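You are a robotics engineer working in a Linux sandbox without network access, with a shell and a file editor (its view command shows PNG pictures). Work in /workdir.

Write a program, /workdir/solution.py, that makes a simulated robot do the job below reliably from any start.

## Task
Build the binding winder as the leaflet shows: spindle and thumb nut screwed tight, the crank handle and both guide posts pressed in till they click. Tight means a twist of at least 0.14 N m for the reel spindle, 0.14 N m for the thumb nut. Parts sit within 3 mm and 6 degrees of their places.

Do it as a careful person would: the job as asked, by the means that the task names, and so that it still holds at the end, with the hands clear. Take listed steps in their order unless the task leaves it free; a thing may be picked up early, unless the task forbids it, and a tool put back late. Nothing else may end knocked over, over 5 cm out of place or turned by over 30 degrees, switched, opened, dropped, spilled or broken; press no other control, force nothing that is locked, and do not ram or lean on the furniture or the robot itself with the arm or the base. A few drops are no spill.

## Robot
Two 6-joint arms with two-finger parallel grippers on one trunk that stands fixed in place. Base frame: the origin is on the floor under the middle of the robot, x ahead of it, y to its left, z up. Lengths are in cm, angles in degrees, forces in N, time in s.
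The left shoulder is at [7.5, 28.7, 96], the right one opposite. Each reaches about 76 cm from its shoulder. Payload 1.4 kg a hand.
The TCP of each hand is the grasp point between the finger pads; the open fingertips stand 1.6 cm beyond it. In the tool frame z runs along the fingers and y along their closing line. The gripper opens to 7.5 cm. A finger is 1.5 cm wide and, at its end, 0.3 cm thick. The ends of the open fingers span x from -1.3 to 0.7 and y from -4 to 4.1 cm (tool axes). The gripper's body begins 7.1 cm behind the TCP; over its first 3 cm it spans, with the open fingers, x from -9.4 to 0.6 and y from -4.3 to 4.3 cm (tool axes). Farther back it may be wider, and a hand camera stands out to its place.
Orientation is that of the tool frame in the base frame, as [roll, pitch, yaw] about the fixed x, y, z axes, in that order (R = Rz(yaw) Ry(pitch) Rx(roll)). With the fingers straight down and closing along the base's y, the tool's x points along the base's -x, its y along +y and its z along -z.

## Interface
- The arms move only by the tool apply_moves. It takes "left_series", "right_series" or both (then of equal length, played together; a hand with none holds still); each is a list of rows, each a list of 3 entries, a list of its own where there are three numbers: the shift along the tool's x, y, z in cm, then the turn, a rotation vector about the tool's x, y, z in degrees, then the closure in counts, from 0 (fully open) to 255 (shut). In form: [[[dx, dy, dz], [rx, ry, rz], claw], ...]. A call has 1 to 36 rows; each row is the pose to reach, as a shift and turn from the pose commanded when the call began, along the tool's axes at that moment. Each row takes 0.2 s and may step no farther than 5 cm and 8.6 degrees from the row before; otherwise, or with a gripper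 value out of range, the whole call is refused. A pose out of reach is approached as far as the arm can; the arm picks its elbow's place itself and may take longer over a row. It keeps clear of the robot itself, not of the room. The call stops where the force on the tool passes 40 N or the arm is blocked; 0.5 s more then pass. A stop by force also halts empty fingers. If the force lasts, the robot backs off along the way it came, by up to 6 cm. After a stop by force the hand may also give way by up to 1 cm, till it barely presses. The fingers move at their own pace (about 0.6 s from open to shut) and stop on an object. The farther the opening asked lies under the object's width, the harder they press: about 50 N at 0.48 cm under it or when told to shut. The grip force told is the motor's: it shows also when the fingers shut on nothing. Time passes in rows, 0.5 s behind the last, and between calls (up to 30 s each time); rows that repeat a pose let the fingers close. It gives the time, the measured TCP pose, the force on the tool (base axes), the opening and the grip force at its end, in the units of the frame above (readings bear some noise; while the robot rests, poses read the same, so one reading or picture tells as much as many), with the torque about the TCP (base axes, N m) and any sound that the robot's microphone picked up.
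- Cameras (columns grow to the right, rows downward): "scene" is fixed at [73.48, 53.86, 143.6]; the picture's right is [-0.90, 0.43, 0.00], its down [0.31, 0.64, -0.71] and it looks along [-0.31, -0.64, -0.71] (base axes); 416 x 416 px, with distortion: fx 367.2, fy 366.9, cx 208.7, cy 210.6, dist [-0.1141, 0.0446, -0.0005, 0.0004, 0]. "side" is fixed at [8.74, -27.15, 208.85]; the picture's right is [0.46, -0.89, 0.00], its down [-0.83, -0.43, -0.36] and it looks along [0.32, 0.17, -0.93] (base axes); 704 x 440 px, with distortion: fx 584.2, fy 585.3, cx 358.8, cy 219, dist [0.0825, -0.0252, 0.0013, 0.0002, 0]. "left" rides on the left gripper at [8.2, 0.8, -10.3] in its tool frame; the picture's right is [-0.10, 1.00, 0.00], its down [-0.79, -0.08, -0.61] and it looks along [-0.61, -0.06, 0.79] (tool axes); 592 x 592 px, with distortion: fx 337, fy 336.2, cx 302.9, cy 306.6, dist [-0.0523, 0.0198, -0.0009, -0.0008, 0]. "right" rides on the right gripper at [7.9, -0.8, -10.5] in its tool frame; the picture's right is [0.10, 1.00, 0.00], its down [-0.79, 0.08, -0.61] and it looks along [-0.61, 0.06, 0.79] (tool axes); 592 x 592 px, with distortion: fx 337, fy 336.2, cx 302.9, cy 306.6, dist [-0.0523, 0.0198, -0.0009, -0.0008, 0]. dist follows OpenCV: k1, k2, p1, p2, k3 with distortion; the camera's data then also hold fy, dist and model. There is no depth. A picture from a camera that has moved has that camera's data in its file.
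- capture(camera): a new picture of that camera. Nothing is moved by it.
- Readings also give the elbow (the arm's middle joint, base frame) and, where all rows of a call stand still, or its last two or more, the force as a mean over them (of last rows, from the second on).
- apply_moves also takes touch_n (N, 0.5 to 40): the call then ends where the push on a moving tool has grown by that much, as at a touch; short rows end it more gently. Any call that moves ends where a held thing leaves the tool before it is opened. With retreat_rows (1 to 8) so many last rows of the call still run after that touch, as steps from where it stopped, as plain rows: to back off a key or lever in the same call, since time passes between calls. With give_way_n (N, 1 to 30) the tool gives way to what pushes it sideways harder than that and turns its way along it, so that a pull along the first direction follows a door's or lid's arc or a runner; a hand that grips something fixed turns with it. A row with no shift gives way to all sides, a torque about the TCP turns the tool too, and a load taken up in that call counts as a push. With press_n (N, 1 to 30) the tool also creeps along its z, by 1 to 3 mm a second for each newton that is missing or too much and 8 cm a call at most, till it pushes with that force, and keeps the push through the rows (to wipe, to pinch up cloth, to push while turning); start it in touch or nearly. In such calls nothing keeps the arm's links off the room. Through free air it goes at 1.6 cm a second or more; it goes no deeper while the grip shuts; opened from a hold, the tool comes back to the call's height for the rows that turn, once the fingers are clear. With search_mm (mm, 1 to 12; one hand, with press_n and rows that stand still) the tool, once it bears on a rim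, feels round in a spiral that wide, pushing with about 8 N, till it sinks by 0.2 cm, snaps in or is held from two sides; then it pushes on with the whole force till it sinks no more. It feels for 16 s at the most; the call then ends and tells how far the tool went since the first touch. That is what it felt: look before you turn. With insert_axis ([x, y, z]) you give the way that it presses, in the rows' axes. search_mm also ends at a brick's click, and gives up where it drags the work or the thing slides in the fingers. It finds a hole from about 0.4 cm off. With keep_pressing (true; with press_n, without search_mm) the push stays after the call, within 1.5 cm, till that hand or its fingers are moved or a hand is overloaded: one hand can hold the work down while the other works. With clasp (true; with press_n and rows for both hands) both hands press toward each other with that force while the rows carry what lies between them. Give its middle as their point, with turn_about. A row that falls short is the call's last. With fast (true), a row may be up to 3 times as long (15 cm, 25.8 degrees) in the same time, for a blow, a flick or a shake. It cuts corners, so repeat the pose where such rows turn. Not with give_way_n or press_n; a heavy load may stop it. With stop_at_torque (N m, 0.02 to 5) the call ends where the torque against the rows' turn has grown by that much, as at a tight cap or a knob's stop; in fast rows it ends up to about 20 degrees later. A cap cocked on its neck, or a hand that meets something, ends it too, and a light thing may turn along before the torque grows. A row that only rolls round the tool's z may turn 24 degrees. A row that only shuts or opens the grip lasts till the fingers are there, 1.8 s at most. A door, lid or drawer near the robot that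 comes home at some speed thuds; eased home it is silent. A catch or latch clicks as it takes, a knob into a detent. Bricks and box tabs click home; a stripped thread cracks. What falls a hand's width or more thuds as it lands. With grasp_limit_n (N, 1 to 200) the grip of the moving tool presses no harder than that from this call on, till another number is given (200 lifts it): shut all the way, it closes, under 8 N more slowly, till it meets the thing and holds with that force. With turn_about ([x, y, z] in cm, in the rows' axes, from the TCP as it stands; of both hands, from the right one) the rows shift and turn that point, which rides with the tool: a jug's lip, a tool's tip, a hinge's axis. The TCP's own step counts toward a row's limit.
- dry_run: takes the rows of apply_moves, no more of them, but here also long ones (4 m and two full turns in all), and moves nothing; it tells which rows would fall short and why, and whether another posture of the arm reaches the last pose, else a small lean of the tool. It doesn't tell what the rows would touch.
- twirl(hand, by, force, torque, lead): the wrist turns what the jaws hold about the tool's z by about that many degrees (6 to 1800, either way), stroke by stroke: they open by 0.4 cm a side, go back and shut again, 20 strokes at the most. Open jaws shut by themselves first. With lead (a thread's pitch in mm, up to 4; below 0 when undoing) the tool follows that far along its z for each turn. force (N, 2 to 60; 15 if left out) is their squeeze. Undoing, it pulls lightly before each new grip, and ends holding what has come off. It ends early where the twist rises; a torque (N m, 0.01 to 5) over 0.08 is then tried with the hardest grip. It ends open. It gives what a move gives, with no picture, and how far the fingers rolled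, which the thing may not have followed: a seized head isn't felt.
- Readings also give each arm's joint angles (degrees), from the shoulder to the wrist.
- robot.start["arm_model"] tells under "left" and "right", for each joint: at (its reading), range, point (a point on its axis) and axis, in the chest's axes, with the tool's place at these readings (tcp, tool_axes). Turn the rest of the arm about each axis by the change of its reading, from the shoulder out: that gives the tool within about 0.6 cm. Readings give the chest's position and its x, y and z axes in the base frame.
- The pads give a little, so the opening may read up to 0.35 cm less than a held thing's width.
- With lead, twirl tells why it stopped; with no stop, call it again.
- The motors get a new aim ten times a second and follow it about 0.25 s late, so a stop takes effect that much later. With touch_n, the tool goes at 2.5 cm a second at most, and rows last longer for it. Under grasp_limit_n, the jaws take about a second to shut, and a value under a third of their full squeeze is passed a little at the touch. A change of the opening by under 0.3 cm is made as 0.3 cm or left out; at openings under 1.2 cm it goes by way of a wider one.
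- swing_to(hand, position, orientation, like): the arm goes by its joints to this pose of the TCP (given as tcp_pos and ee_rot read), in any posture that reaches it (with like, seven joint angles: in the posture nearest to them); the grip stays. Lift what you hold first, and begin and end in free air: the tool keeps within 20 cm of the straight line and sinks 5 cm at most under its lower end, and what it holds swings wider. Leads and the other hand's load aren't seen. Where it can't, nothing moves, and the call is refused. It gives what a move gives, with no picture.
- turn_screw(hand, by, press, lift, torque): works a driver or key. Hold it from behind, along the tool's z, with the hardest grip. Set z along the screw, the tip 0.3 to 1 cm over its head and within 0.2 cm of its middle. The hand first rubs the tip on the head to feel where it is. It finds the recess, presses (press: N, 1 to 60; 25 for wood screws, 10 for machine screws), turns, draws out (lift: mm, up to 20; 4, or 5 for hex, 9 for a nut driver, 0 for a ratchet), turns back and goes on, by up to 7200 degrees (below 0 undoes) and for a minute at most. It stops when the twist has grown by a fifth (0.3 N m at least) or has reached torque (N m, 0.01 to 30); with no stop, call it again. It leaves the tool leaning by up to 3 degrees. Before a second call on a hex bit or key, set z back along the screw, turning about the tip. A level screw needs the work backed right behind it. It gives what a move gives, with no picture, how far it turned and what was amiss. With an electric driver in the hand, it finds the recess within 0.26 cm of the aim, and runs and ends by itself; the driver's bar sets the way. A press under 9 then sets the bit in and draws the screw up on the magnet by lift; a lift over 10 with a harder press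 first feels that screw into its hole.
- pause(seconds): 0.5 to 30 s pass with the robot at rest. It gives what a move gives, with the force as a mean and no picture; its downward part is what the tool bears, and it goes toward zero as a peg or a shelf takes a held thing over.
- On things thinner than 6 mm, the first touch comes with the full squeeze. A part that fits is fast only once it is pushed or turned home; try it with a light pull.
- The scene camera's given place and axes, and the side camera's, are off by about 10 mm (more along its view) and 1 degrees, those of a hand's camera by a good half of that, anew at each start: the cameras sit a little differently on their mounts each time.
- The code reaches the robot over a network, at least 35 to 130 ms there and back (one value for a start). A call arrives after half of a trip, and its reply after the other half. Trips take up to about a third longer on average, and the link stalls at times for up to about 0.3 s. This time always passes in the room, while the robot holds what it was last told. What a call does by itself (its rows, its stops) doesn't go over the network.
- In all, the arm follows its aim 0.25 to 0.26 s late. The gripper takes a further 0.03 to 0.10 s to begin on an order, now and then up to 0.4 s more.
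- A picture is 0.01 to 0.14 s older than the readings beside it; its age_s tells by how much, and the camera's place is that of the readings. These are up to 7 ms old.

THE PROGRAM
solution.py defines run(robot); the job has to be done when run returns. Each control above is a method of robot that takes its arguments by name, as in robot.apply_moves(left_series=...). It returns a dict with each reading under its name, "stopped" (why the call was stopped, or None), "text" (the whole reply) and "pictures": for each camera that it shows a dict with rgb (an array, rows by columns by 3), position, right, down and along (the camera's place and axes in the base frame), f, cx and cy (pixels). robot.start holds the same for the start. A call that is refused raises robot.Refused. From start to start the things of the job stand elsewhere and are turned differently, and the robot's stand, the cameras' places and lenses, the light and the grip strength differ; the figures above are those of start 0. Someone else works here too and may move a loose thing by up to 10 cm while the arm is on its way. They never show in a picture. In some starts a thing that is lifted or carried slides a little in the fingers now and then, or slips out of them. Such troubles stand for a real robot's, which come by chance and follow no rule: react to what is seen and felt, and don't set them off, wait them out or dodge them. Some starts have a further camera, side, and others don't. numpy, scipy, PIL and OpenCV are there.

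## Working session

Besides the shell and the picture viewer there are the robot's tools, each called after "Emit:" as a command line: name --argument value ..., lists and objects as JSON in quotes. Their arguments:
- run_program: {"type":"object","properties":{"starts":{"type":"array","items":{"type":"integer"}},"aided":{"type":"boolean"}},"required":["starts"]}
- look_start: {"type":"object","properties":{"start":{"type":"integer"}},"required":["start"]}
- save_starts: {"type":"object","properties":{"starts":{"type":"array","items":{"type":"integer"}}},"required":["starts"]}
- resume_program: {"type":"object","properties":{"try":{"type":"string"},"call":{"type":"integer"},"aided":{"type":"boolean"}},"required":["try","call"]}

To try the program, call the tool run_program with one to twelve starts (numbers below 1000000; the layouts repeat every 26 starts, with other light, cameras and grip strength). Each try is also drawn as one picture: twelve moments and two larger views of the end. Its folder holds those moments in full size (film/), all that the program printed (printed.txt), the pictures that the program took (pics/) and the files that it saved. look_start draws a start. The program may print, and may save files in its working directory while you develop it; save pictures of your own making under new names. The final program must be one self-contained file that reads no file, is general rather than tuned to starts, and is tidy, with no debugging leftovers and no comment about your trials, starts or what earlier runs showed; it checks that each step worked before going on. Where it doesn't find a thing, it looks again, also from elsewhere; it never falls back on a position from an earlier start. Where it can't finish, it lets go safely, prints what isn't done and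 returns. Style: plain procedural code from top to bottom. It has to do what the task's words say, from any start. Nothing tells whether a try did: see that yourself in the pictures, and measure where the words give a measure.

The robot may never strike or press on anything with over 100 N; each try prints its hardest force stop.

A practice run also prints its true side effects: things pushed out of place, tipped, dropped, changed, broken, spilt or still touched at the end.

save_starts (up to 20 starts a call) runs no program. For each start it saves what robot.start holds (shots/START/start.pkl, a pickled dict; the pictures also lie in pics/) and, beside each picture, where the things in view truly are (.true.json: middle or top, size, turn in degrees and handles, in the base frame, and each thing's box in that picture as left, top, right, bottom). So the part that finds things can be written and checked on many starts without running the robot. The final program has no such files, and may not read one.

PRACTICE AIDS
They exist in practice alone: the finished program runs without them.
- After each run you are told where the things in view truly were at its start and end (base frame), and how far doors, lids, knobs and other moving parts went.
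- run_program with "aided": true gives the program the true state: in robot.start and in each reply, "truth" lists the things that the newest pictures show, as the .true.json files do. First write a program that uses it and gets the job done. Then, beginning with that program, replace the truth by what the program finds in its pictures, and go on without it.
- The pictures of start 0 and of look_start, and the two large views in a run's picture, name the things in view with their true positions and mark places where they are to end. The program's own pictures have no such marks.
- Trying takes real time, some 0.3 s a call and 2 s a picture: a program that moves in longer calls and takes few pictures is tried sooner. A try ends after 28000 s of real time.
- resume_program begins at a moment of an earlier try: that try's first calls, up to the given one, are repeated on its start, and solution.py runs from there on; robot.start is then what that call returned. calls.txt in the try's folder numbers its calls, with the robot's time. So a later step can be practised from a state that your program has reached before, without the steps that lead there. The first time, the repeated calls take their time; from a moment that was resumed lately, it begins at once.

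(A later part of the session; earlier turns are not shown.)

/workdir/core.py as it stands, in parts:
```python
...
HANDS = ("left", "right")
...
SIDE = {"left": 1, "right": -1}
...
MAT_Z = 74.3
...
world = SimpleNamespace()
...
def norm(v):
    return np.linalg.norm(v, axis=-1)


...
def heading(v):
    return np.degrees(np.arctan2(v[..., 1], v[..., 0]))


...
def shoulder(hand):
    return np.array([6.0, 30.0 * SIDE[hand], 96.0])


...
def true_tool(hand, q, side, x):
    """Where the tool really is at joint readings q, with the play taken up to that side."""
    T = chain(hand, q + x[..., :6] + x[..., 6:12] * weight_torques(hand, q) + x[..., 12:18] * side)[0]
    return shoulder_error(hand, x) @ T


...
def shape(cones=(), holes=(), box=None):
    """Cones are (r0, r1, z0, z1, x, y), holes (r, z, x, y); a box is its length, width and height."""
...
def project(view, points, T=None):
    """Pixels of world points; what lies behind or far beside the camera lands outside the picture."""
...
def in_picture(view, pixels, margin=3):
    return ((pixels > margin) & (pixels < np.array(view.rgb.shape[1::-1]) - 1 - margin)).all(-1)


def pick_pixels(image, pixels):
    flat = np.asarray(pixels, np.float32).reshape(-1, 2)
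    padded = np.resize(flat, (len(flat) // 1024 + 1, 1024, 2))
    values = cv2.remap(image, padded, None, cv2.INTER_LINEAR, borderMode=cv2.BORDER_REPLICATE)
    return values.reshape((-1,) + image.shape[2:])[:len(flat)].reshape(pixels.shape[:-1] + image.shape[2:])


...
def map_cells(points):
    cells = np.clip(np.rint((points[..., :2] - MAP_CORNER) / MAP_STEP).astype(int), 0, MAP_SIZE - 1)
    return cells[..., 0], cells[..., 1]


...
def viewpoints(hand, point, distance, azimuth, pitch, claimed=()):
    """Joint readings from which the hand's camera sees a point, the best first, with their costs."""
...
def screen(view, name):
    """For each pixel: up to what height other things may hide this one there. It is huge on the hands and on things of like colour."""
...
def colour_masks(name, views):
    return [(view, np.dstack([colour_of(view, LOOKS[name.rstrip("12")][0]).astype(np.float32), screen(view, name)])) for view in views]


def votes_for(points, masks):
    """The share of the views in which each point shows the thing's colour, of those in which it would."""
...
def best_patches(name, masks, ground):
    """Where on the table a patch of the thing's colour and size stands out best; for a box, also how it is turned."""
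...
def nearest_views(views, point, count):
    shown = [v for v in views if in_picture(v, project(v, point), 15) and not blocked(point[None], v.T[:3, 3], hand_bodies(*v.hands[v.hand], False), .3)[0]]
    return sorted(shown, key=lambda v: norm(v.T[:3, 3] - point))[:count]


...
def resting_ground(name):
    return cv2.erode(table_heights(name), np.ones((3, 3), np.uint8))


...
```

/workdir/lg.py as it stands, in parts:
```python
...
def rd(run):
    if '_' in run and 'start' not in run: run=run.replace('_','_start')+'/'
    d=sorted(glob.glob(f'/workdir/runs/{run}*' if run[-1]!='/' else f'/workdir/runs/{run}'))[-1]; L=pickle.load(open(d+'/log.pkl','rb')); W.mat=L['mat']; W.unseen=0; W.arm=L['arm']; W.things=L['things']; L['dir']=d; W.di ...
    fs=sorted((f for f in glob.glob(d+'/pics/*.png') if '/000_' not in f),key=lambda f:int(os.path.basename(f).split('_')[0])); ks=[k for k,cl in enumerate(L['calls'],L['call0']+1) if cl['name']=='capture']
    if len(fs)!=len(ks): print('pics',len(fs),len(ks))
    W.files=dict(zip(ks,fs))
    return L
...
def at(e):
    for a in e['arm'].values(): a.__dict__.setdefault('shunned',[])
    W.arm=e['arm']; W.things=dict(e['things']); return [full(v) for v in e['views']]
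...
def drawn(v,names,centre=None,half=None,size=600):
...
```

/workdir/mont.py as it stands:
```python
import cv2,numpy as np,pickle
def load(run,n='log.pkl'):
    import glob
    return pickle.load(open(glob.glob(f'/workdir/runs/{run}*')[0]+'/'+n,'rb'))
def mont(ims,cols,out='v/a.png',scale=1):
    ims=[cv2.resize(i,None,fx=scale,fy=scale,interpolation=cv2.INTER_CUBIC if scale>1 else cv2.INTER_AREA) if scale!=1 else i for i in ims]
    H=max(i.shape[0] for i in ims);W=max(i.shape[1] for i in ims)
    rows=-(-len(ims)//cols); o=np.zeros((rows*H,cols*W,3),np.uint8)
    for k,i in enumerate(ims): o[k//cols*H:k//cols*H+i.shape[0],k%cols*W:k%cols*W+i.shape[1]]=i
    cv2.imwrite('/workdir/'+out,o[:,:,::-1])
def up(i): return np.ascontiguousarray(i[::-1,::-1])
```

Emit:
run_program --starts '[113,124,127,128,129,130,131,132,133,134,135,139]' --aided true

```text
start 113: the program ran to its end; ended at 2203 s after 853 calls; force stops 0; side effects: none; picture: runs/048_start113/film.png
truly, at the start (base frame, cm): spacer ring middle [49.2, 17.5, 74.7], turned -104.0 degrees; teal reel flange middle [72.8, 35.2, 75.1], turned -74.0 degrees; pink binding roll middle [49.2, 33.0, 77.2], turned 117.0 degrees; cream reel flange middle [67.1, -22.1, 75.5], turned -156.0 degrees; reel spindle middle [49.2, 10.4, 75.5], turned 166.0 degrees; thumb nut middle [47.1, -12.7, 75.0], turned -160.0 degrees; crank handle middle [47.0, -20.7, 75.2], turned 21.0 degrees; guide post middle [53.2, -12.3, 80.3], turned -90.0 degrees; guide post middle [53.2, -16.5, 80.3], turned -90.0 degrees; blue class mat middle [63.2, 7.0, 74.1], turned -90.0 degrees; post block middle [53.2, -16.5, 75.2], turned -90.0 degrees; winder base middle [66.7, 7.0, 76.3], turned -90.0 degrees
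truly, at the end (base frame, cm): spacer ring middle [66.8, 2.3, 79.5], turned -115.0 degrees; teal reel flange middle [66.8, 2.3, 80.7], turned -91.0 degrees; pink binding roll middle [66.8, 2.3, 83.2], turned 95.0 degrees; cream reel flange middle [66.8, 2.3, 86.5], turned -92.0 degrees; reel spindle middle [66.8, 2.3, 83.1], turned -144.0 degrees; thumb nut middle [66.8, 2.3, 88.6], turned -126.0 degrees; crank handle middle [66.6, -2.2, 88.5], turned -130.0 degrees; guide post middle [64.3, 16.8, 81.4], turned -76.0 degrees; guide post middle [69.3, 12.8, 81.4], turned -100.0 degrees
89 spindle the spindle is no longer where it was  
228 spindle the spindle is no longer where it was  
The winder is built.

start 124: the program ran to its end; ended at 1824 s after 675 calls; force stops 0; side effects: none; picture: runs/048_start124/film.png
truly, at the start (base frame, cm): spacer ring middle [45.5, 20.7, 74.7], turned -93.0 degrees; teal reel flange middle [56.1, 21.5, 75.1], turned -90.0 degrees; pink binding roll middle [35.8, 2.8, 77.2], turned -19.0 degrees; cream reel flange middle [50.5, -37.8, 75.5], turned -161.0 degrees; reel spindle middle [62.0, -31.6, 75.5], turned 112.0 degrees; thumb nut middle [44.1, -22.5, 75.0], turned 123.0 degrees; crank handle middle [32.8, -7.1, 75.1], turned 58.0 degrees; guide post middle [38.2, -22.3, 80.3], turned -90.0 degrees; guide post middle [38.2, -26.5, 80.3], turned -90.0 degrees; post block middle [38.2, -26.5, 75.2], turned -90.0 degrees; blue class mat middle [48.2, -3.0, 74.1], turned -90.0 degrees; winder base middle [51.7, -3.0, 76.3], turned -90.0 degrees
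truly, at the end (base frame, cm): spacer ring middle [51.7, -7.5, 79.5], turned -117.0 degrees; teal reel flange middle [51.6, -7.5, 80.7], turned -133.0 degrees; pink binding roll middle [51.6, -7.5, 83.2], turned -51.0 degrees; cream reel flange middle [51.6, -7.5, 86.5], turned -92.0 degrees; reel spindle middle [51.6, -7.5, 83.1], turned -145.0 degrees; thumb nut middle [51.6, -7.5, 88.6], turned -118.0 degrees; crank handle middle [51.5, -12.0, 88.5], turned -136.0 degrees; guide post middle [54.2, 3.0, 81.4], turned -70.0 degrees; guide post middle [49.2, 7.0, 81.4], turned -61.0 degrees; post block middle [38.4, -26.4, 75.2], turned -90.0 degrees
73 spindle the spindle is no longer where it was  
The winder is built.

start 127: the program ran to its end; ended at 1574 s after 569 calls; force stops 0; side effects: none; picture: runs/048_start127/film.png
truly, at the start (base frame, cm): spacer ring middle [59.9, 24.6, 74.7], turned 160.0 degrees; teal reel flange middle [60.4, 35.8, 75.1], turned -83.0 degrees; pink binding roll middle [39.5, 6.3, 77.2], turned 166.0 degrees; cream reel flange middle [51.2, -23.5, 75.5], turned -90.0 degrees; reel spindle middle [40.8, -31.6, 75.3], turned 159.0 degrees; thumb nut middle [56.2, -9.8, 75.0], turned 124.0 degrees; crank handle middle [43.1, -10.1, 75.1], turned -132.0 degrees; guide post middle [38.2, -12.3, 80.3], turned -90.0 degrees; guide post middle [38.2, -16.5, 80.3], turned -90.0 degrees; blue class mat middle [48.2, 7.0, 74.1], turned -90.0 degrees; winder base middle [51.7, 7.0, 76.3], turned -90.0 degrees; post block middle [38.2, -16.5, 75.2], turned -90.0 degrees
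truly, at the end (base frame, cm): spacer ring middle [51.6, 2.5, 79.5], turned 119.0 degrees; teal reel flange middle [51.6, 2.6, 80.7], turned -144.0 degrees; pink binding roll middle [51.6, 2.6, 83.2], turned 164.0 degrees; cream reel flange middle [51.6, 2.6, 86.5], turned -93.0 degrees; reel spindle middle [51.6, 2.5, 83.1], turned -158.0 degrees; thumb nut middle [51.6, 2.5, 88.6], turned 129.0 degrees; crank handle middle [51.4, -1.9, 88.5], turned -170.0 degrees; guide post middle [54.1, 13.0, 81.4], turned -50.0 degrees; guide post middle [49.2, 17.1, 81.4], turned -60.0 degrees; post block middle [38.3, -16.5, 75.2], turned -90.0 degrees
The winder is built.

start 128: the program ran to its end; ended at 1801 s after 652 calls; force stops 0; side effects: none; picture: runs/048_start128/film.png
truly, at the start (base frame, cm): spacer ring middle [41.6, 27.1, 74.7], turned 90.0 degrees; teal reel flange middle [68.8, 38.5, 75.1], turned 45.0 degrees; pink binding roll middle [50.6, 36.7, 77.2], turned 47.0 degrees; cream reel flange middle [61.2, -23.5, 75.5], turned -90.0 degrees; reel spindle middle [44.1, 8.2, 75.5], turned 132.0 degrees; thumb nut middle [42.7, -1.6, 75.0], turned -2.0 degrees; crank handle middle [68.6, -8.3, 75.1], turned 85.0 degrees; guide post middle [48.2, -12.3, 80.3], turned -90.0 degrees; guide post middle [48.2, -16.5, 80.3], turned -90.0 degrees; blue class mat middle [58.2, 7.0, 74.1], turned -90.0 degrees; post block middle [48.2, -16.5, 75.2], turned -90.0 degrees; winder base middle [61.7, 7.0, 76.3], turned -90.0 degrees
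truly, at the end (base frame, cm): spacer ring middle [59.5, 2.5, 79.5], turned 52.0 degrees; teal reel flange middle [59.5, 2.6, 80.7], turned -26.0 degrees; pink binding roll middle [59.5, 2.5, 83.2], turned -2.0 degrees; cream reel flange middle [59.5, 2.5, 86.5], turned -98.0 degrees; reel spindle middle [59.5, 2.5, 83.1], turned 120.0 degrees; thumb nut middle [59.5, 2.5, 88.6], turned -1.0 degrees; crank handle middle [58.9, -1.9, 88.5], turned -119.0 degrees; guide post middle [63.4, 12.6, 81.4], turned -52.0 degrees; guide post middle [59.0, 17.2, 81.4], turned -58.0 degrees
200 spacer the spacer is no longer where it was  
498 crank the crank is no longer where it was  
The winder is built.

start 129: the program ran to its end; ended at 3888 s after 1358 calls; force stops 0; side effects: none; picture: runs/048_start129/film.png
truly, at the start (base frame, cm): spacer ring middle [53.0, 29.7, 74.7], turned -105.0 degrees; teal reel flange middle [64.2, 29.5, 75.1], turned -90.0 degrees; pink binding roll middle [44.7, 13.3, 77.2], turned 5.0 degrees; cream reel flange middle [54.3, -25.8, 75.5], turned 176.0 degrees; reel spindle middle [68.0, -16.3, 75.4], turned -45.0 degrees; thumb nut middle [42.8, 7.0, 75.0], turned -63.0 degrees; crank handle middle [42.6, -33.7, 74.9], turned -174.0 degrees; guide post middle [43.2, -12.3, 80.3], turned -90.0 degrees; guide post middle [43.2, -16.5, 80.3], turned -90.0 degrees; post block middle [43.2, -16.5, 75.2], turned -90.0 degrees
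truly, at the end (base frame, cm): spacer ring middle [55.9, 2.3, 79.5], turned -123.0 degrees; teal reel flange middle [55.9, 2.3, 80.7], turned -126.0 degrees; pink binding roll middle [56.0, 2.3, 83.2], turned -18.0 degrees; cream reel flange middle [55.9, 2.3, 86.5], turned -95.0 degrees; reel spindle middle [56.0, 2.3, 83.1], turned -96.0 degrees; thumb nut middle [56.0, 2.3, 88.6], turned -9.0 degrees; crank handle middle [42.6, -33.7, 74.9], turned -174.0 degrees; guide post middle [43.2, -12.3, 80.3], turned -90.0 degrees; guide post middle [43.2, -16.5, 80.3], turned -90.0 degrees
211 spacer the spacer is no longer where it was  
641 crank the crank is not to be found  
776 crank the crank is not to be found  
886 crank the crank is not to be found  
996 crank the crank is not to be found  
1111 crank the crank is not to be found  
Not done: crank, post1, post2 (the crank is not to be found)

start 130: the program ran to its end; ended at 1690 s after 614 calls; force stops 0; side effects: none; picture: runs/048_start130/film.png
truly, at the start (base frame, cm): spacer ring middle [41.7, 9.8, 74.7], turned 157.0 degrees; teal reel flange middle [59.2, 19.8, 75.1], turned 157.0 degrees; pink binding roll middle [38.8, -3.5, 77.2], turned -11.0 degrees; cream reel flange middle [56.2, -33.5, 75.5], turned -90.0 degrees; reel spindle middle [68.9, -13.8, 75.5], turned 94.0 degrees; thumb nut middle [48.7, -21.5, 75.0], turned -66.0 degrees; crank handle middle [58.6, -24.5, 75.1], turned -58.0 degrees; guide post middle [43.2, -22.3, 80.3], turned -90.0 degrees; guide post middle [43.2, -26.5, 80.3], turned -90.0 degrees; post block middle [43.2, -26.5, 75.2], turned -90.0 degrees; blue class mat middle [53.2, -3.0, 74.1], turned -90.0 degrees; winder base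 middle [56.7, -3.0, 76.3], turned -90.0 degrees
truly, at the end (base frame, cm): spacer ring middle [56.6, -7.5, 79.5], turned 144.0 degrees; teal reel flange middle [56.6, -7.5, 80.7], turned 130.0 degrees; pink binding roll middle [56.6, -7.5, 83.2], turned -24.0 degrees; cream reel flange middle [56.5, -7.5, 86.5], turned -90.0 degrees; reel spindle middle [56.6, -7.6, 83.1], turned -164.0 degrees; thumb nut middle [56.6, -7.6, 88.6], turned 135.0 degrees; crank handle middle [56.5, -12.0, 88.5], turned 143.0 degrees; guide post middle [59.1, 2.9, 81.4], turned -71.0 degrees; guide post middle [54.2, 7.0, 81.4], turned -62.0 degrees; post block middle [43.4, -26.5, 75.2], turned -91.0 degrees
The winder is built.

start 131: the program ran to its end; ended at 1616 s after 592 calls; force stops 0; side effects: none; picture: runs/048_start131/film.png
truly, at the start (base frame, cm): spacer ring middle [34.4, 23.0, 74.7], turned 103.0 degrees; teal reel flange middle [58.9, 27.2, 75.1], turned -105.0 degrees; pink binding roll middle [34.3, 13.1, 77.2], turned -12.0 degrees; cream reel flange middle [47.9, -29.4, 75.5], turned -174.0 degrees; reel spindle middle [65.9, 1.6, 75.3], turned 22.0 degrees; thumb nut middle [55.9, -14.6, 75.0], turned -11.0 degrees; crank handle middle [30.9, -32.1, 75.1], turned -88.0 degrees; guide post middle [38.2, -17.3, 80.3], turned -90.0 degrees; guide post middle [38.2, -21.5, 80.3], turned -90.0 degrees; blue class mat middle [48.2, 2.0, 74.1], turned -90.0 degrees; winder base middle [51.7, 2.0, 76.3], turned -90.0 degrees; post block middle [38.2, -21.5, 75.2], turned -90.0 degrees
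truly, at the end (base frame, cm): spacer ring middle [51.7, -2.5, 79.5], turned 102.0 degrees; teal reel flange middle [51.7, -2.6, 80.7], turned -137.0 degrees; pink binding roll middle [51.7, -2.5, 83.2], turned -43.0 degrees; cream reel flange middle [51.7, -2.5, 86.5], turned -90.0 degrees; reel spindle middle [51.7, -2.5, 83.1], turned 103.0 degrees; thumb nut middle [51.7, -2.5, 88.6], turned -26.0 degrees; crank handle middle [51.7, -7.0, 88.5], turned -149.0 degrees; guide post middle [49.2, 12.0, 81.4], turned -57.0 degrees; guide post middle [54.2, 7.9, 81.4], turned -40.0 degrees; post block middle [38.3, -21.5, 75.2], turned -90.0 degrees
The winder is built.

start 132: the program ran to its end; ended at 1634 s after 598 calls; force stops 0; side effects: none; picture: runs/048_start132/film.png
truly, at the start (base frame, cm): spacer ring middle [43.2, 27.2, 74.7], turned -109.0 degrees; teal reel flange middle [60.7, 32.2, 75.1], turned 62.0 degrees; pink binding roll middle [44.5, 4.2, 77.2], turned 160.0 degrees; cream reel flange middle [63.8, -23.9, 75.5], turned -110.0 degrees; reel spindle middle [42.0, -18.5, 75.5], turned -65.0 degrees; thumb nut middle [72.0, -10.6, 75.0], turned -109.0 degrees; crank handle middle [47.8, -25.8, 75.1], turned 162.0 degrees; guide post middle [48.2, -12.3, 80.3], turned -90.0 degrees; guide post middle [48.2, -16.5, 80.3], turned -90.0 degrees; post block middle [48.2, -16.5, 75.2], turned -90.0 degrees; blue class mat middle [58.2, 7.0, 74.1], turned -90.0 degrees; winder base middle [61.7, 7.0, 76.3], turned -90.0 degrees
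truly, at the end (base frame, cm): spacer ring middle [61.1, 2.4, 79.5], turned -136.0 degrees; teal reel flange middle [61.1, 2.4, 80.7], turned 30.0 degrees; pink binding roll middle [61.1, 2.4, 83.2], turned 72.0 degrees; cream reel flange middle [61.2, 2.4, 86.5], turned -95.0 degrees; reel spindle middle [61.1, 2.3, 83.1], turned -152.0 degrees; thumb nut middle [61.1, 2.3, 88.6], turned -101.0 degrees; crank handle middle [60.7, -2.1, 88.5], turned 169.0 degrees; guide post middle [59.1, 16.9, 81.4], turned -63.0 degrees; guide post middle [64.0, 12.7, 81.4], turned -82.0 degrees
The winder is built.

start 133: the program ran to its end; ended at 1612 s after 563 calls; force stops 0; side effects: none; picture: runs/048_start133/film.png
truly, at the start (base frame, cm): spacer ring middle [35.5, 32.1, 74.7], turned 69.0 degrees; teal reel flange middle [56.4, 33.4, 75.1], turned -95.0 degrees; pink binding roll middle [44.4, 6.1, 77.2], turned 74.0 degrees; cream reel flange middle [56.2, -23.5, 75.5], turned -90.0 degrees; reel spindle middle [68.0, -5.4, 75.5], turned -21.0 degrees; thumb nut middle [37.8, -27.3, 75.0], turned -121.0 degrees; crank handle middle [33.3, -11.8, 74.8], turned -140.0 degrees; guide post middle [43.2, -12.3, 80.3], turned -90.0 degrees; guide post middle [43.2, -16.5, 80.3], turned -90.0 degrees; post block middle [43.2, -16.5, 75.2], turned -90.0 degrees; blue class mat middle [53.2, 7.0, 74.1], turned -90.0 degrees; winder base middle [56.7, 7.0, 76.3], turned -90.0 degrees
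truly, at the end (base frame, cm): spacer ring middle [56.4, 2.4, 79.5], turned -36.0 degrees; teal reel flange middle [56.4, 2.4, 80.7], turned -140.0 degrees; pink binding roll middle [56.4, 2.5, 83.2], turned 59.0 degrees; cream reel flange middle [56.4, 2.4, 86.5], turned -92.0 degrees; reel spindle middle [56.4, 2.4, 83.1], turned 167.0 degrees; thumb nut middle [56.4, 2.4, 88.6], turned -62.0 degrees; crank handle middle [56.2, -2.1, 88.5], turned -159.0 degrees; guide post middle [59.1, 12.9, 81.4], turned -50.0 degrees; guide post middle [54.1, 17.0, 81.4], turned -51.0 degrees
The winder is built.

start 134: the program ran to its end; ended at 1633 s after 535 calls; force stops 0; side effects: none; picture: runs/048_start134/film.png
truly, at the start (base frame, cm): spacer ring middle [26.0, -0.4, 74.7], turned -116.0 degrees; teal reel flange middle [56.9, 28.6, 75.1], turned 18.0 degrees; pink binding roll middle [34.6, 25.5, 77.2], turned 101.0 degrees; cream reel flange middle [44.5, -34.2, 75.5], turned 178.0 degrees; reel spindle middle [39.8, -22.8, 75.5], turned -42.0 degrees; thumb nut middle [31.9, 3.3, 75.0], turned -172.0 degrees; crank handle middle [34.8, -3.6, 75.1], turned -147.0 degrees; guide post middle [33.2, -22.3, 80.3], turned -90.0 degrees; guide post middle [33.2, -26.5, 80.3], turned -90.0 degrees; post block middle [33.2, -26.5, 75.2], turned -90.0 degrees; blue class mat middle [43.2, -3.0, 74.1], turned -90.0 degrees; winder base middle [46.7, -3.0, 76.3], turned -90.0 degrees
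truly, at the end (base frame, cm): spacer ring middle [46.6, -7.5, 79.5], turned -77.0 degrees; teal reel flange middle [46.7, -7.5, 80.7], turned -26.0 degrees; pink binding roll middle [46.7, -7.5, 83.2], turned 95.0 degrees; cream reel flange middle [46.7, -7.6, 86.5], turned -89.0 degrees; reel spindle middle [46.7, -7.5, 83.1], turned -90.0 degrees; thumb nut middle [46.7, -7.5, 88.6], turned 176.0 degrees; crank handle middle [39.0, -10.8, 75.1], turned -175.0 degrees; guide post middle [33.2, -22.3, 80.3], turned -90.0 degrees; guide post middle [33.2, -26.5, 80.3], turned -90.0 degrees; post block middle [33.2, -26.5, 75.2], turned -90.0 degrees
442 crank the crank slipped out of the fingers  
472 crank no hand gets at the crank  
483 crank no hand gets at the crank  
494 crank no hand gets at the crank  
505 crank no hand gets at the crank  
516 crank no hand gets at the crank  
Not done: crank, post1, post2 (no hand gets at the crank)

start 135: the program ran to its end; ended at 1639 s after 569 calls; force stops 0; side effects: none; picture: runs/048_start135/film.png
truly, at the start (base frame, cm): spacer ring middle [29.3, 3.8, 74.7], turned 177.0 degrees; teal reel flange middle [52.9, 28.3, 75.1], turned -131.0 degrees; pink binding roll middle [32.2, 24.0, 77.2], turned -44.0 degrees; cream reel flange middle [44.0, -33.6, 75.5], turned 162.0 degrees; reel spindle middle [56.9, -26.0, 75.5], turned -58.0 degrees; thumb nut middle [25.0, -19.1, 75.0], turned -108.0 degrees; crank handle middle [58.2, -19.5, 75.1], turned -49.0 degrees; guide post middle [33.2, -22.3, 80.3], turned -90.0 degrees; guide post middle [33.2, -26.5, 80.3], turned -90.0 degrees; post block middle [33.2, -26.5, 75.2], turned -90.0 degrees; blue class mat middle [43.2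, -3.0, 74.1], turned -90.0 degrees; winder base middle [46.7, -3.0, 76.3], turned -90.0 degrees
truly, at the end (base frame, cm): spacer ring middle [46.7, -7.5, 79.5], turned 134.0 degrees; teal reel flange middle [46.6, -7.5, 80.7], turned 180.0 degrees; pink binding roll middle [46.7, -7.4, 83.2], turned -73.0 degrees; cream reel flange middle [46.7, -7.5, 86.5], turned -85.0 degrees; reel spindle middle [46.7, -7.5, 83.1], turned -130.0 degrees; thumb nut middle [46.7, -7.5, 88.6], turned -42.0 degrees; crank handle middle [62.9, -24.0, 74.9], turned 168.0 degrees; guide post middle [33.2, -22.3, 80.3], turned -90.0 degrees; guide post middle [33.2, -26.5, 80.3], turned -90.0 degrees; post block middle [33.2, -26.5, 75.2], turned -90.0 degrees
483 crank the crank is not on its place  
503 crank no hand gets at the crank  
517 crank no hand gets at the crank  
528 crank no hand gets at the crank  
539 crank no hand gets at the crank  
550 crank no hand gets at the crank  
Not done: crank, post1, post2 (no hand gets at the crank)

start 139: the program ran to its end; ended at 2197 s after 848 calls; force stops 0; side effects: none; picture: runs/048_start139/film.png
truly, at the start (base frame, cm): spacer ring middle [49.2, 17.5, 74.7], turned -103.0 degrees; teal reel flange middle [72.8, 35.2, 75.1], turned -74.0 degrees; pink binding roll middle [49.2, 33.0, 77.2], turned 117.0 degrees; cream reel flange middle [67.1, -22.1, 75.5], turned -156.0 degrees; reel spindle middle [49.2, 10.4, 75.5], turned 166.0 degrees; thumb nut middle [47.1, -12.7, 75.0], turned -160.0 degrees; crank handle middle [47.1, -20.7, 75.2], turned 21.0 degrees; guide post middle [53.2, -12.3, 80.3], turned -90.0 degrees; guide post middle [53.2, -16.5, 80.3], turned -90.0 degrees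; blue class mat middle [63.2, 7.0, 74.1], turned -90.0 degrees; winder base middle [66.7, 7.0, 76.3], turned -90.0 degrees; post block middle [53.2, -16.5, 75.2], turned -90.0 degrees
truly, at the end (base frame, cm): spacer ring middle [66.4, 2.8, 79.5], turned -120.0 degrees; teal reel flange middle [66.3, 2.8, 80.7], turned -90.0 degrees; pink binding roll middle [66.4, 2.8, 83.2], turned 93.0 degrees; cream reel flange middle [66.4, 2.7, 86.5], turned -91.0 degrees; reel spindle middle [66.3, 2.8, 83.1], turned -135.0 degrees; thumb nut middle [66.3, 2.8, 88.6], turned -126.0 degrees; crank handle middle [66.3, -1.8, 88.5], turned -126.0 degrees; guide post middle [69.0, 13.2, 81.4], turned -73.0 degrees; guide post middle [64.1, 17.3, 81.4], turned -50.0 degrees
247 spacer the fingers did not get the spacer  
The winder is built.
```

```bash
cd /workdir; python3 lg.py 048_129 t 0 50 | grep -i crank; python3 lg.py 048_129 t 540 645 | grep -i "crank\|TROUBLE" | head -50; for s in 25 51 77; do grep -o '"name": "crank handle", "centre": [^]]*]' shots/$s/pics/000_scene.true.json; done
```

```text
48 guess crank [47.44 4.31 74.3] .00 .25
48 guess crank [48.1 1.01 74.93] 84.73 .25
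48 guess crank [48.94 5.28 74.94] 84.72 .29
48 guess crank [48.04 5.8 74.92] 84.76 .18
48 guess crank [49.03 1.72 74.92] 84.44 .29
48 guess crank [48.3 5.79 74.91] 84.62 .20
48 guess crank [48.96 1.65 74.92] 84.64 .27
48 guess crank [47.81 10.69 74.31] .00 .29
48 guess crank [48.67 13.04 74.83] 80.08 .30
48 guess crank [48.96 9.01 76.73] 119.09 .32
48 guess crank [47.89 12.46 74.52] 59.23 .32
48 guess crank [49.01 8.64 74.93] 84.83 .32
48 guess crank [48.49 6.9 74.8] 76.58 .28
48 guess crank [48.86 11.2 75.13] 88.18 .30
48 guess crank [47.42 4.93 74.3] .00 .26
48 guess crank [47.47 2.61 74.93] 84.59 .17
48 guess crank [48.99 6.99 74.92] 84.83 .28
48 guess crank [47.92 7.16 74.93] 84.65 .19
48 guess crank [48.98 2.89 74.94] 85.09 .27
48 guess crank [48.99 2.72 74.94] 84.68 .25
48 guess crank [47.95 6.08 77.67] 145.82 .24
48 guess crank [77.85 14.61 74.] .00 .29
48 guess crank [76.89 15.76 74.6] 84.65 .30
48 guess crank [74.24 13.28 76.22] 115.26 .32
48 guess crank [78.27 14.19 74.62] 84.78 .24
48 guess crank [74.19 14.97 76.63] 124.41 .31
48 guess crank [76.81 15.51 74.61] 84.62 .34
48 guess crank [73.98 14.17 76.45] 120.67 .30
48 find_in crank .48
557 guess crank [46.88 7.67 74.3] .00 .20
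557 guess crank [47.57 10.63 74.78] 75.16 .19
557 guess crank [48.43 6.43 74.91] 84.70 .24
557 guess crank [48.41 6.36 74.89] 84.71 .25
557 guess crank [48.44 10.61 74.88] 84.51 .25
557 guess crank [47.96 11.14 74.92] 84.99 .17
557 guess crank [48.4 6.51 74.92] 84.92 .27
557 guess crank [46.45 3.11 74.3] .00 .19
557 guess crank [44.61 3.02 74.92] 84.66 .12
557 guess crank [48.55 2.88 76.75] 120.67 .27
557 guess crank [44.9 2.22 74.92] 84.73 .21
557 guess crank [48.41 3.94 77.14] 130.55 .37
557 guess crank [45.21 2.18 74.92] 84.52 .20
557 guess crank [48.45 5.12 75.37] 92.86 .27
557 guess crank [48.29 6.4 75.09] .00 .19
557 guess crank [48.06 8.68 74.92] 84.57 .15
557 guess crank [48.34 4.33 74.9] 84.51 .26
557 guess crank [47.39 7.63 74.92] 84.76 .17
557 guess crank [48.25 3.07 74.95] 84.98 .26
557 guess crank [47.14 3.34 74.89] 84.64 .14
557 guess crank [48.5 7.31 74.93] 84.67 .24
557 guess crank [47.01 9.63 74.3] .00 .23
557 guess crank [45.35 12.03 74.91] 84.74 .21
557 guess crank [48.83 10.96 77.27] 133.75 .33
557 guess crank [45.93 12.41 74.63] 63.79 .16
557 guess crank [48.71 9.7 76.67] 114.16 .27
557 guess crank [45.05 10.15 74.89] 84.48 .21
557 guess crank [48.84 10.08 76.86] 122.82 .40
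557 find_in crank .48
599 guess crank [46.53 8.48 74.3] .00 .17
599 guess crank [44.92 7.25 74.91] 84.71 .18
599 guess crank [48.77 7.6 77.] 126.02 .34
599 guess crank [48.36 5.46 74.91] 84.73 .26
599 guess crank [48.56 9.55 74.88] 81.20 .23
599 guess crank [47.95 9.77 74.38] 33.84 .26
599 guess crank [48.4 6.31 74.91] 84.82 .25
599 guess crank [46.42 3.21 74.3] .00 .18
599 guess crank [44.69 2.79 74.91] 84.54 .17
599 guess crank [48.46 2.98 77.13] 130.23 .25
599 guess crank [45.03 1.91 74.92] 84.79 .16
599 guess crank [48.59 4.19 76.3] 109.45 .28
599 guess crank [46.99 .24 74.92] 84.71 .14
599 guess crank [48.33 4.61 74.93] 84.91 .26
599 guess crank [46.95 9.79 74.3] .00 .25
599 guess crank [48.14 11.23 74.39] 37.85 .27
599 guess crank [48.53 7.69 74.8] 76.43 .24
599 guess crank [45.75 10.79 75.63] 57.41 .19
599 guess crank [48.87 11.15 77.15] 131.36 .33
599 guess crank [47.86 7.59 74.72] 71.46 .20
599 guess crank [48.67 11.79 74.93] 84.74 .28
"name": "crank handle", "centre": [42.6, -33.7, 74.9]grep: shots/51/pics/000_scene.true.json: No such file or directory
grep: shots/77/pics/000_scene.true.json: No such file or directory
```

View /workdir/runs/048_start129/film.png

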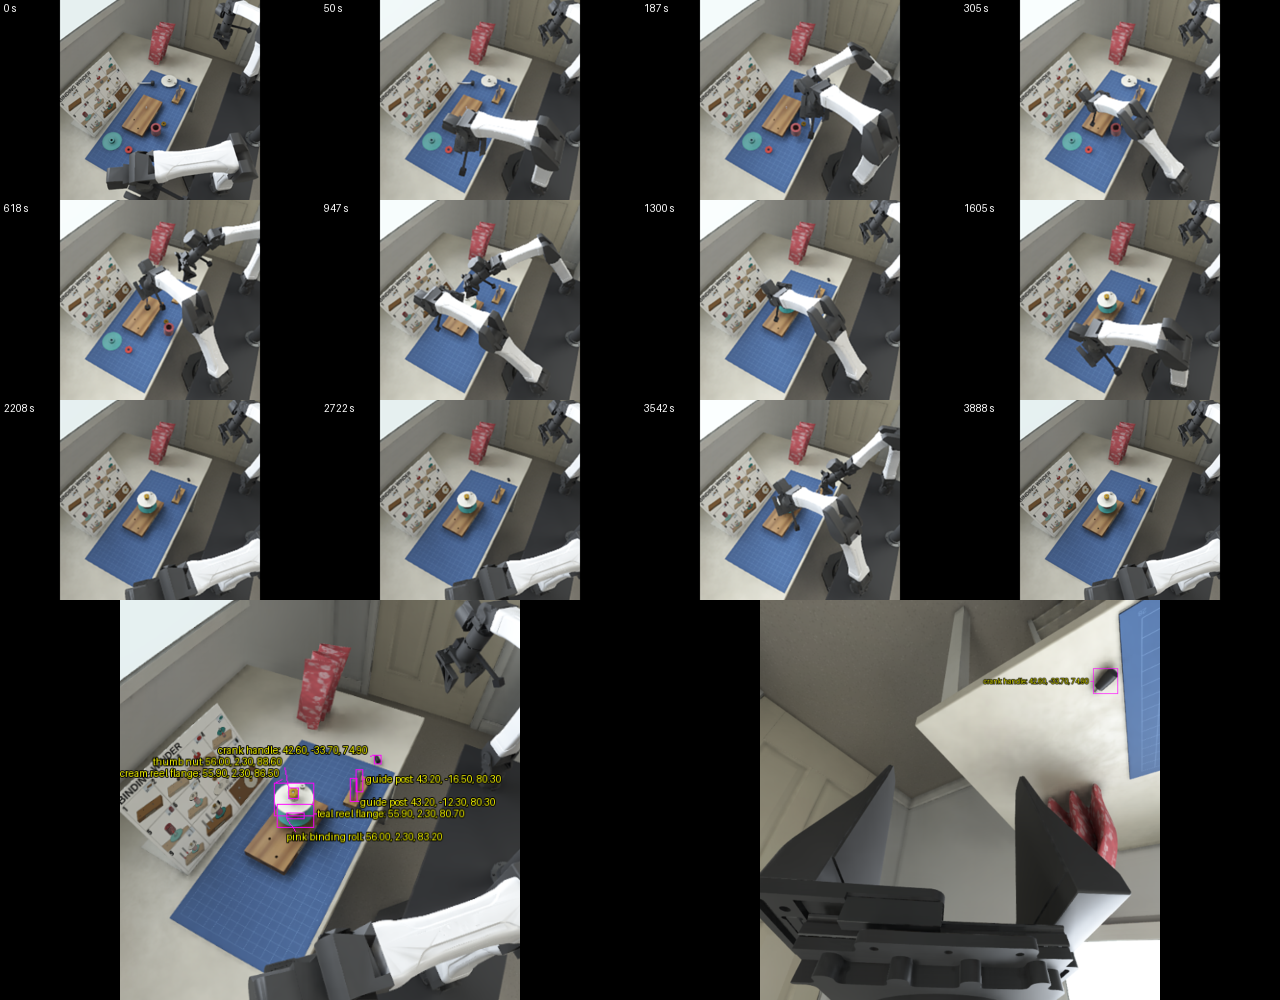

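```bash
cd /workdir; cat > t65.py <<'E'
import lg,numpy as np,core as c,glob,cv2,sys
from core import *
from mont import mont
L=lg.rd('048_129')
ims=[]
for e in [e for e in L['log'] if e['text'].startswith('find_in crank')][:2]:
    vs=lg.at(e); name='crank'
    masks=colour_masks(name,vs); ground=resting_ground(name)
    grid = np.stack(np.meshgrid(np.arange(-19.8, 23, .33), np.arange(-47, 47, .33), indexing="ij"), -1) + world.mat
    votes = votes_for(np.dstack([grid, ground[map_cells(grid)] + .9]), masks)
    ims.append(cv2.resize(np.dstack([votes*255]*3).astype(np.uint8),None,fx=3,fy=3))
    print([p[:2,3] for p in best_patches(name,masks,ground)], world.mat)
    P=np.array([42.6,-33.7,74.9])+np.r_[world.mat-[53.2,7],0]
    nv=nearest_views(vs,P,6)
    row=[]
    for v in nv:
        o=lg.drawn(v,[],P,4,140); m=[m for w,m in masks if w is v][0]
        px=project(v,P); print(v.call,px,pick_pixels(v.smooth,px[None]),pick_pixels(m,px[None])); row.append(o)
    row=np.hstack(row); ims.append(np.pad(row,((0,0),(0,ims[-1].shape[1]-row.shape[1]),(0,0))))
cv2.imwrite('v/a.png',np.vstack(ims)[:,:,::-1])
E
python3 t65.py
```

```text
[array([48.54,  3.23]), array([48.54,  9.83]), array([48.54,  5.87]), array([75.27, 14.12])] [52.5  7. ]
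20 [242.88 391.42] [[84.98 86.22 88.9 ]] [[1. 0.]]
[array([48.21,  8.84]), array([47.88,  3.23]), array([48.54,  6.2 ]), array([48.21, 11.48])] [52.5  7. ]
529 [241.82 374.77] [[74.96 76.95 77.24]] [[1. 0.]]
```

View /workdir/v/a.png

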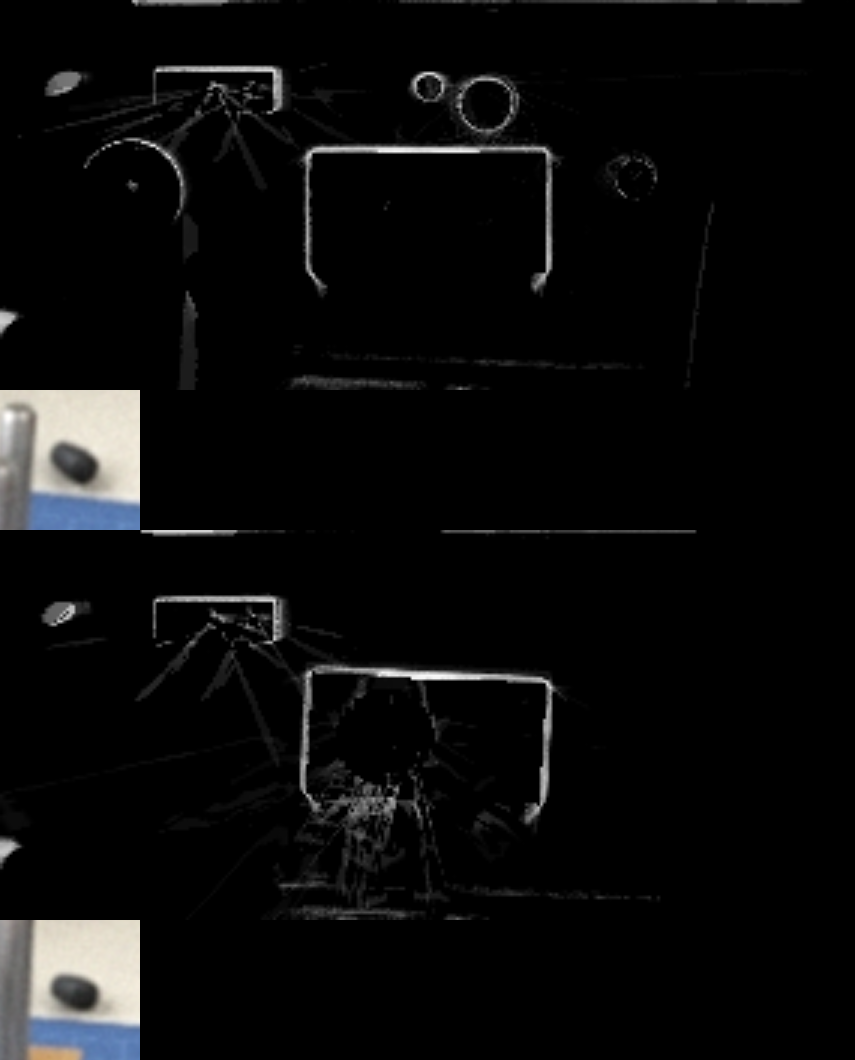

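```bash
cd /workdir; cat > t66.py <<'E'
import lg,numpy as np,core as c,glob,cv2,sys
from core import *
from mont import mont
ims=[]
for run in ('048_129','048_134','048_113','048_128'):
    L=lg.rd(run)
    e=[e for e in L['log'] if e['text'].startswith('survey')][0]
    vs=lg.at(e); world.things={}
    grid = np.stack(np.meshgrid(np.arange(-19.8, 23, .33), np.arange(-47, 47, .33), indexing="ij"), -1) + world.mat
    P=np.dstack([grid,0*grid[...,0]+MAT_Z+.9]); seen=0
    for v in vs:
        px=project(v,P); hid=pick_pixels(screen(v,'crank'),px)
        seen=seen+in_picture(v,px)*(hid<150)/(1+(norm(P-v.T[:3,3])/45)**4)
    im=cv2.applyColorMap(np.clip(seen*50,0,255).astype(np.uint8),cv2.COLORMAP_JET)[:,:,::-1].copy()
    cv2.rectangle(im,(27,4),(258,116),(255,255,255),1)
    ims.append(cv2.resize(im,None,fx=2,fy=2)); print(run,len(vs),world.mat)
cv2.imwrite('v/a.png',np.vstack([np.hstack(ims[:2]),np.hstack(ims[2:])])[:,:,::-1])
E
python3 t66.py; sed -n 1,216p src/d_grid.py | grep -n "^def " 
```

```text
048_129 20 [52.5  7. ]
048_134 20 [43. -3.]
048_113 20 [64.5  7. ]
048_128 20 [58.5  7.5]
5:def make_view(picture):
12:def project(view, points, T=None):
24:def rays(view, pixels):
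29:def drop(T, directions, z=MAT_Z):
35:def in_picture(view, pixels, margin=3):
39:def pick_pixels(image, pixels):
46:def is_blue(colours):
51:def grid_points(view):
75:def whole_cells(view, T):
91:def locate_on_grid(view, rough):
146:def camera_model(hand, q, side, x):
150:def camera_slopes(hand, q, side):
158:def joint_scatter(slopes):
164:def calibrate(hand):
181:def glance(hand):
190:def look(hand):
```

View /workdir/v/a.png

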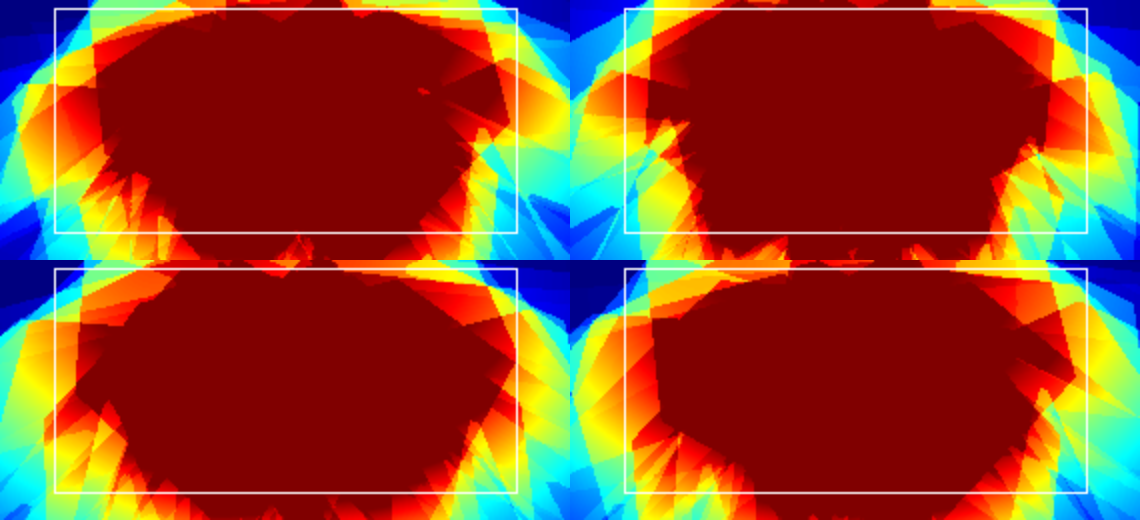

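```bash
cd /workdir; cat > t67.py <<'E'
import lg,numpy as np,core as c,glob,cv2,sys,copy
from core import *
ims=[]
OLD=[(-9, 27, -25, 5, 30), (7, 29, 25, 25, 30), (9, 14, -35, 30, 28), (-11, 12, 40, -10, 27),(-2, 22, 0, 45, 34), (10, 2, 30, 35, 30), (-10, -2, -40, 10, 27), (3, -8, 0, 25, 32),(-13, 20, -70, 15, 27), (0, 8, 65, 15, 27)]
NEW=eval(sys.argv[1])
for run in ('048_129','048_134','048_113','048_128'):
    L=lg.rd(run)
    e=[e for e in L['log'] if e['text'].startswith('survey')][0]
    vs=lg.at(e); world.things={}; world.unseen=12.2; world.arms_apart=5.8
    grid = np.stack(np.meshgrid(np.arange(-19.8, 23, .33), np.arange(-47, 47, .33), indexing="ij"), -1) + world.mat
    P=np.dstack([grid,0*grid[...,0]+MAT_Z+.9]); seen=0
    for hand in HANDS:
        v0=[v for v in vs if v.hand==hand][0]
        for ahead, aside, turn, pitch, distance in NEW:
            point = np.array([world.mat[0] + ahead, world.mat[1] + SIDE[hand] * aside, MAT_Z])
            found = viewpoints(hand, point, distance, heading(point - shoulder(hand)) + SIDE[hand] * turn, pitch)
            print(run,hand,found and (round(found[0][0],1),found[0][1]))
            if not found: continue
            v=copy.copy(v0); S=true_tool(hand,found[0][1],0,world.arm[hand].error); v.T=S@world.arm[hand].mount; v.hands=dict(v.hands); v.hands[hand]=(S,7.5); vs=vs+[v]
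    for v in vs:
        px=project(v,P); hid=pick_pixels(screen(v,'crank'),px)
        seen=seen+in_picture(v,px)*(hid<150)/(1+(norm(P-v.T[:3,3])/45)**4)
    im=cv2.applyColorMap(np.clip(seen*50,0,255).astype(np.uint8),cv2.COLORMAP_JET)[:,:,::-1].copy()
    cv2.rectangle(im,(27,4),(258,116),(255,255,255),1)
    ims.append(cv2.resize(im,None,fx=2,fy=2))
cv2.imwrite('v/a.png',np.vstack([np.hstack(ims[:2]),np.hstack(ims[2:])])[:,:,::-1])
E
python3 t67.py "[(-14,36,20,0,28),(-8,38,-10,15,28)]"
```

```text
048_129 left (np.float64(0.1), array([ 21.87,  28.79,  85.82,  65.78,  -0.38, -15.55]))
048_129 left (np.float64(0.1), array([20.22, 26.86, 88.61, 54.96, -2.09, 12.69]))
048_129 right (np.float64(0.1), array([ 0.79, 25.48, 90.98, 66.  , -1.3 , 23.75]))
048_129 right (np.float64(0.1), array([-0.74, 23.08, 94.3 , 55.15,  0.5 , -7.65]))
048_134 left (np.float64(0.1), array([  8.8 ,   4.54, 117.61,  60.35,  -0.48, -21.61]))
048_134 left (np.float64(0.1), array([  8.85,   2.53, 119.68,  50.29,  -1.95,   8.34]))
048_134 right (np.float64(0.0), array([-22.71,   4.97, 116.54,  57.97,  -0.45,  19.73]))
048_134 right (np.float64(0.1), array([-20.61,   3.2 , 118.42,  47.95,   1.4 ,  -8.07]))
048_113 left (np.float64(0.4), array([ 12.91,  40.43,  67.73,  67.63,   6.74, -16.77]))
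048_113 left (np.float64(0.9), array([15.38, 28.94, 78.85, 57.73,  1.73,  5.13]))
048_113 right (np.float64(0.3), array([ 3.17, 31.45, 81.68, 58.61, -3.6 , 24.05]))
048_113 right (np.float64(0.2), array([-0.97, 45.28, 58.8 , 66.94,  2.13, -9.62]))
048_128 left (np.float64(0.2), array([ 19.01,  39.19,  69.14,  71.3 ,   1.76, -21.87]))
048_128 left (np.float64(0.1), array([17.6 , 36.99, 72.7 , 59.93,  0.38,  6.6 ]))
048_128 right (np.float64(0.1), array([ 0.12, 32.74, 79.47, 66.47,  0.11, 24.49]))
048_128 right (np.float64(0.1), array([-1.44, 30.3 , 83.2 , 55.26,  2.  , -6.88]))
```

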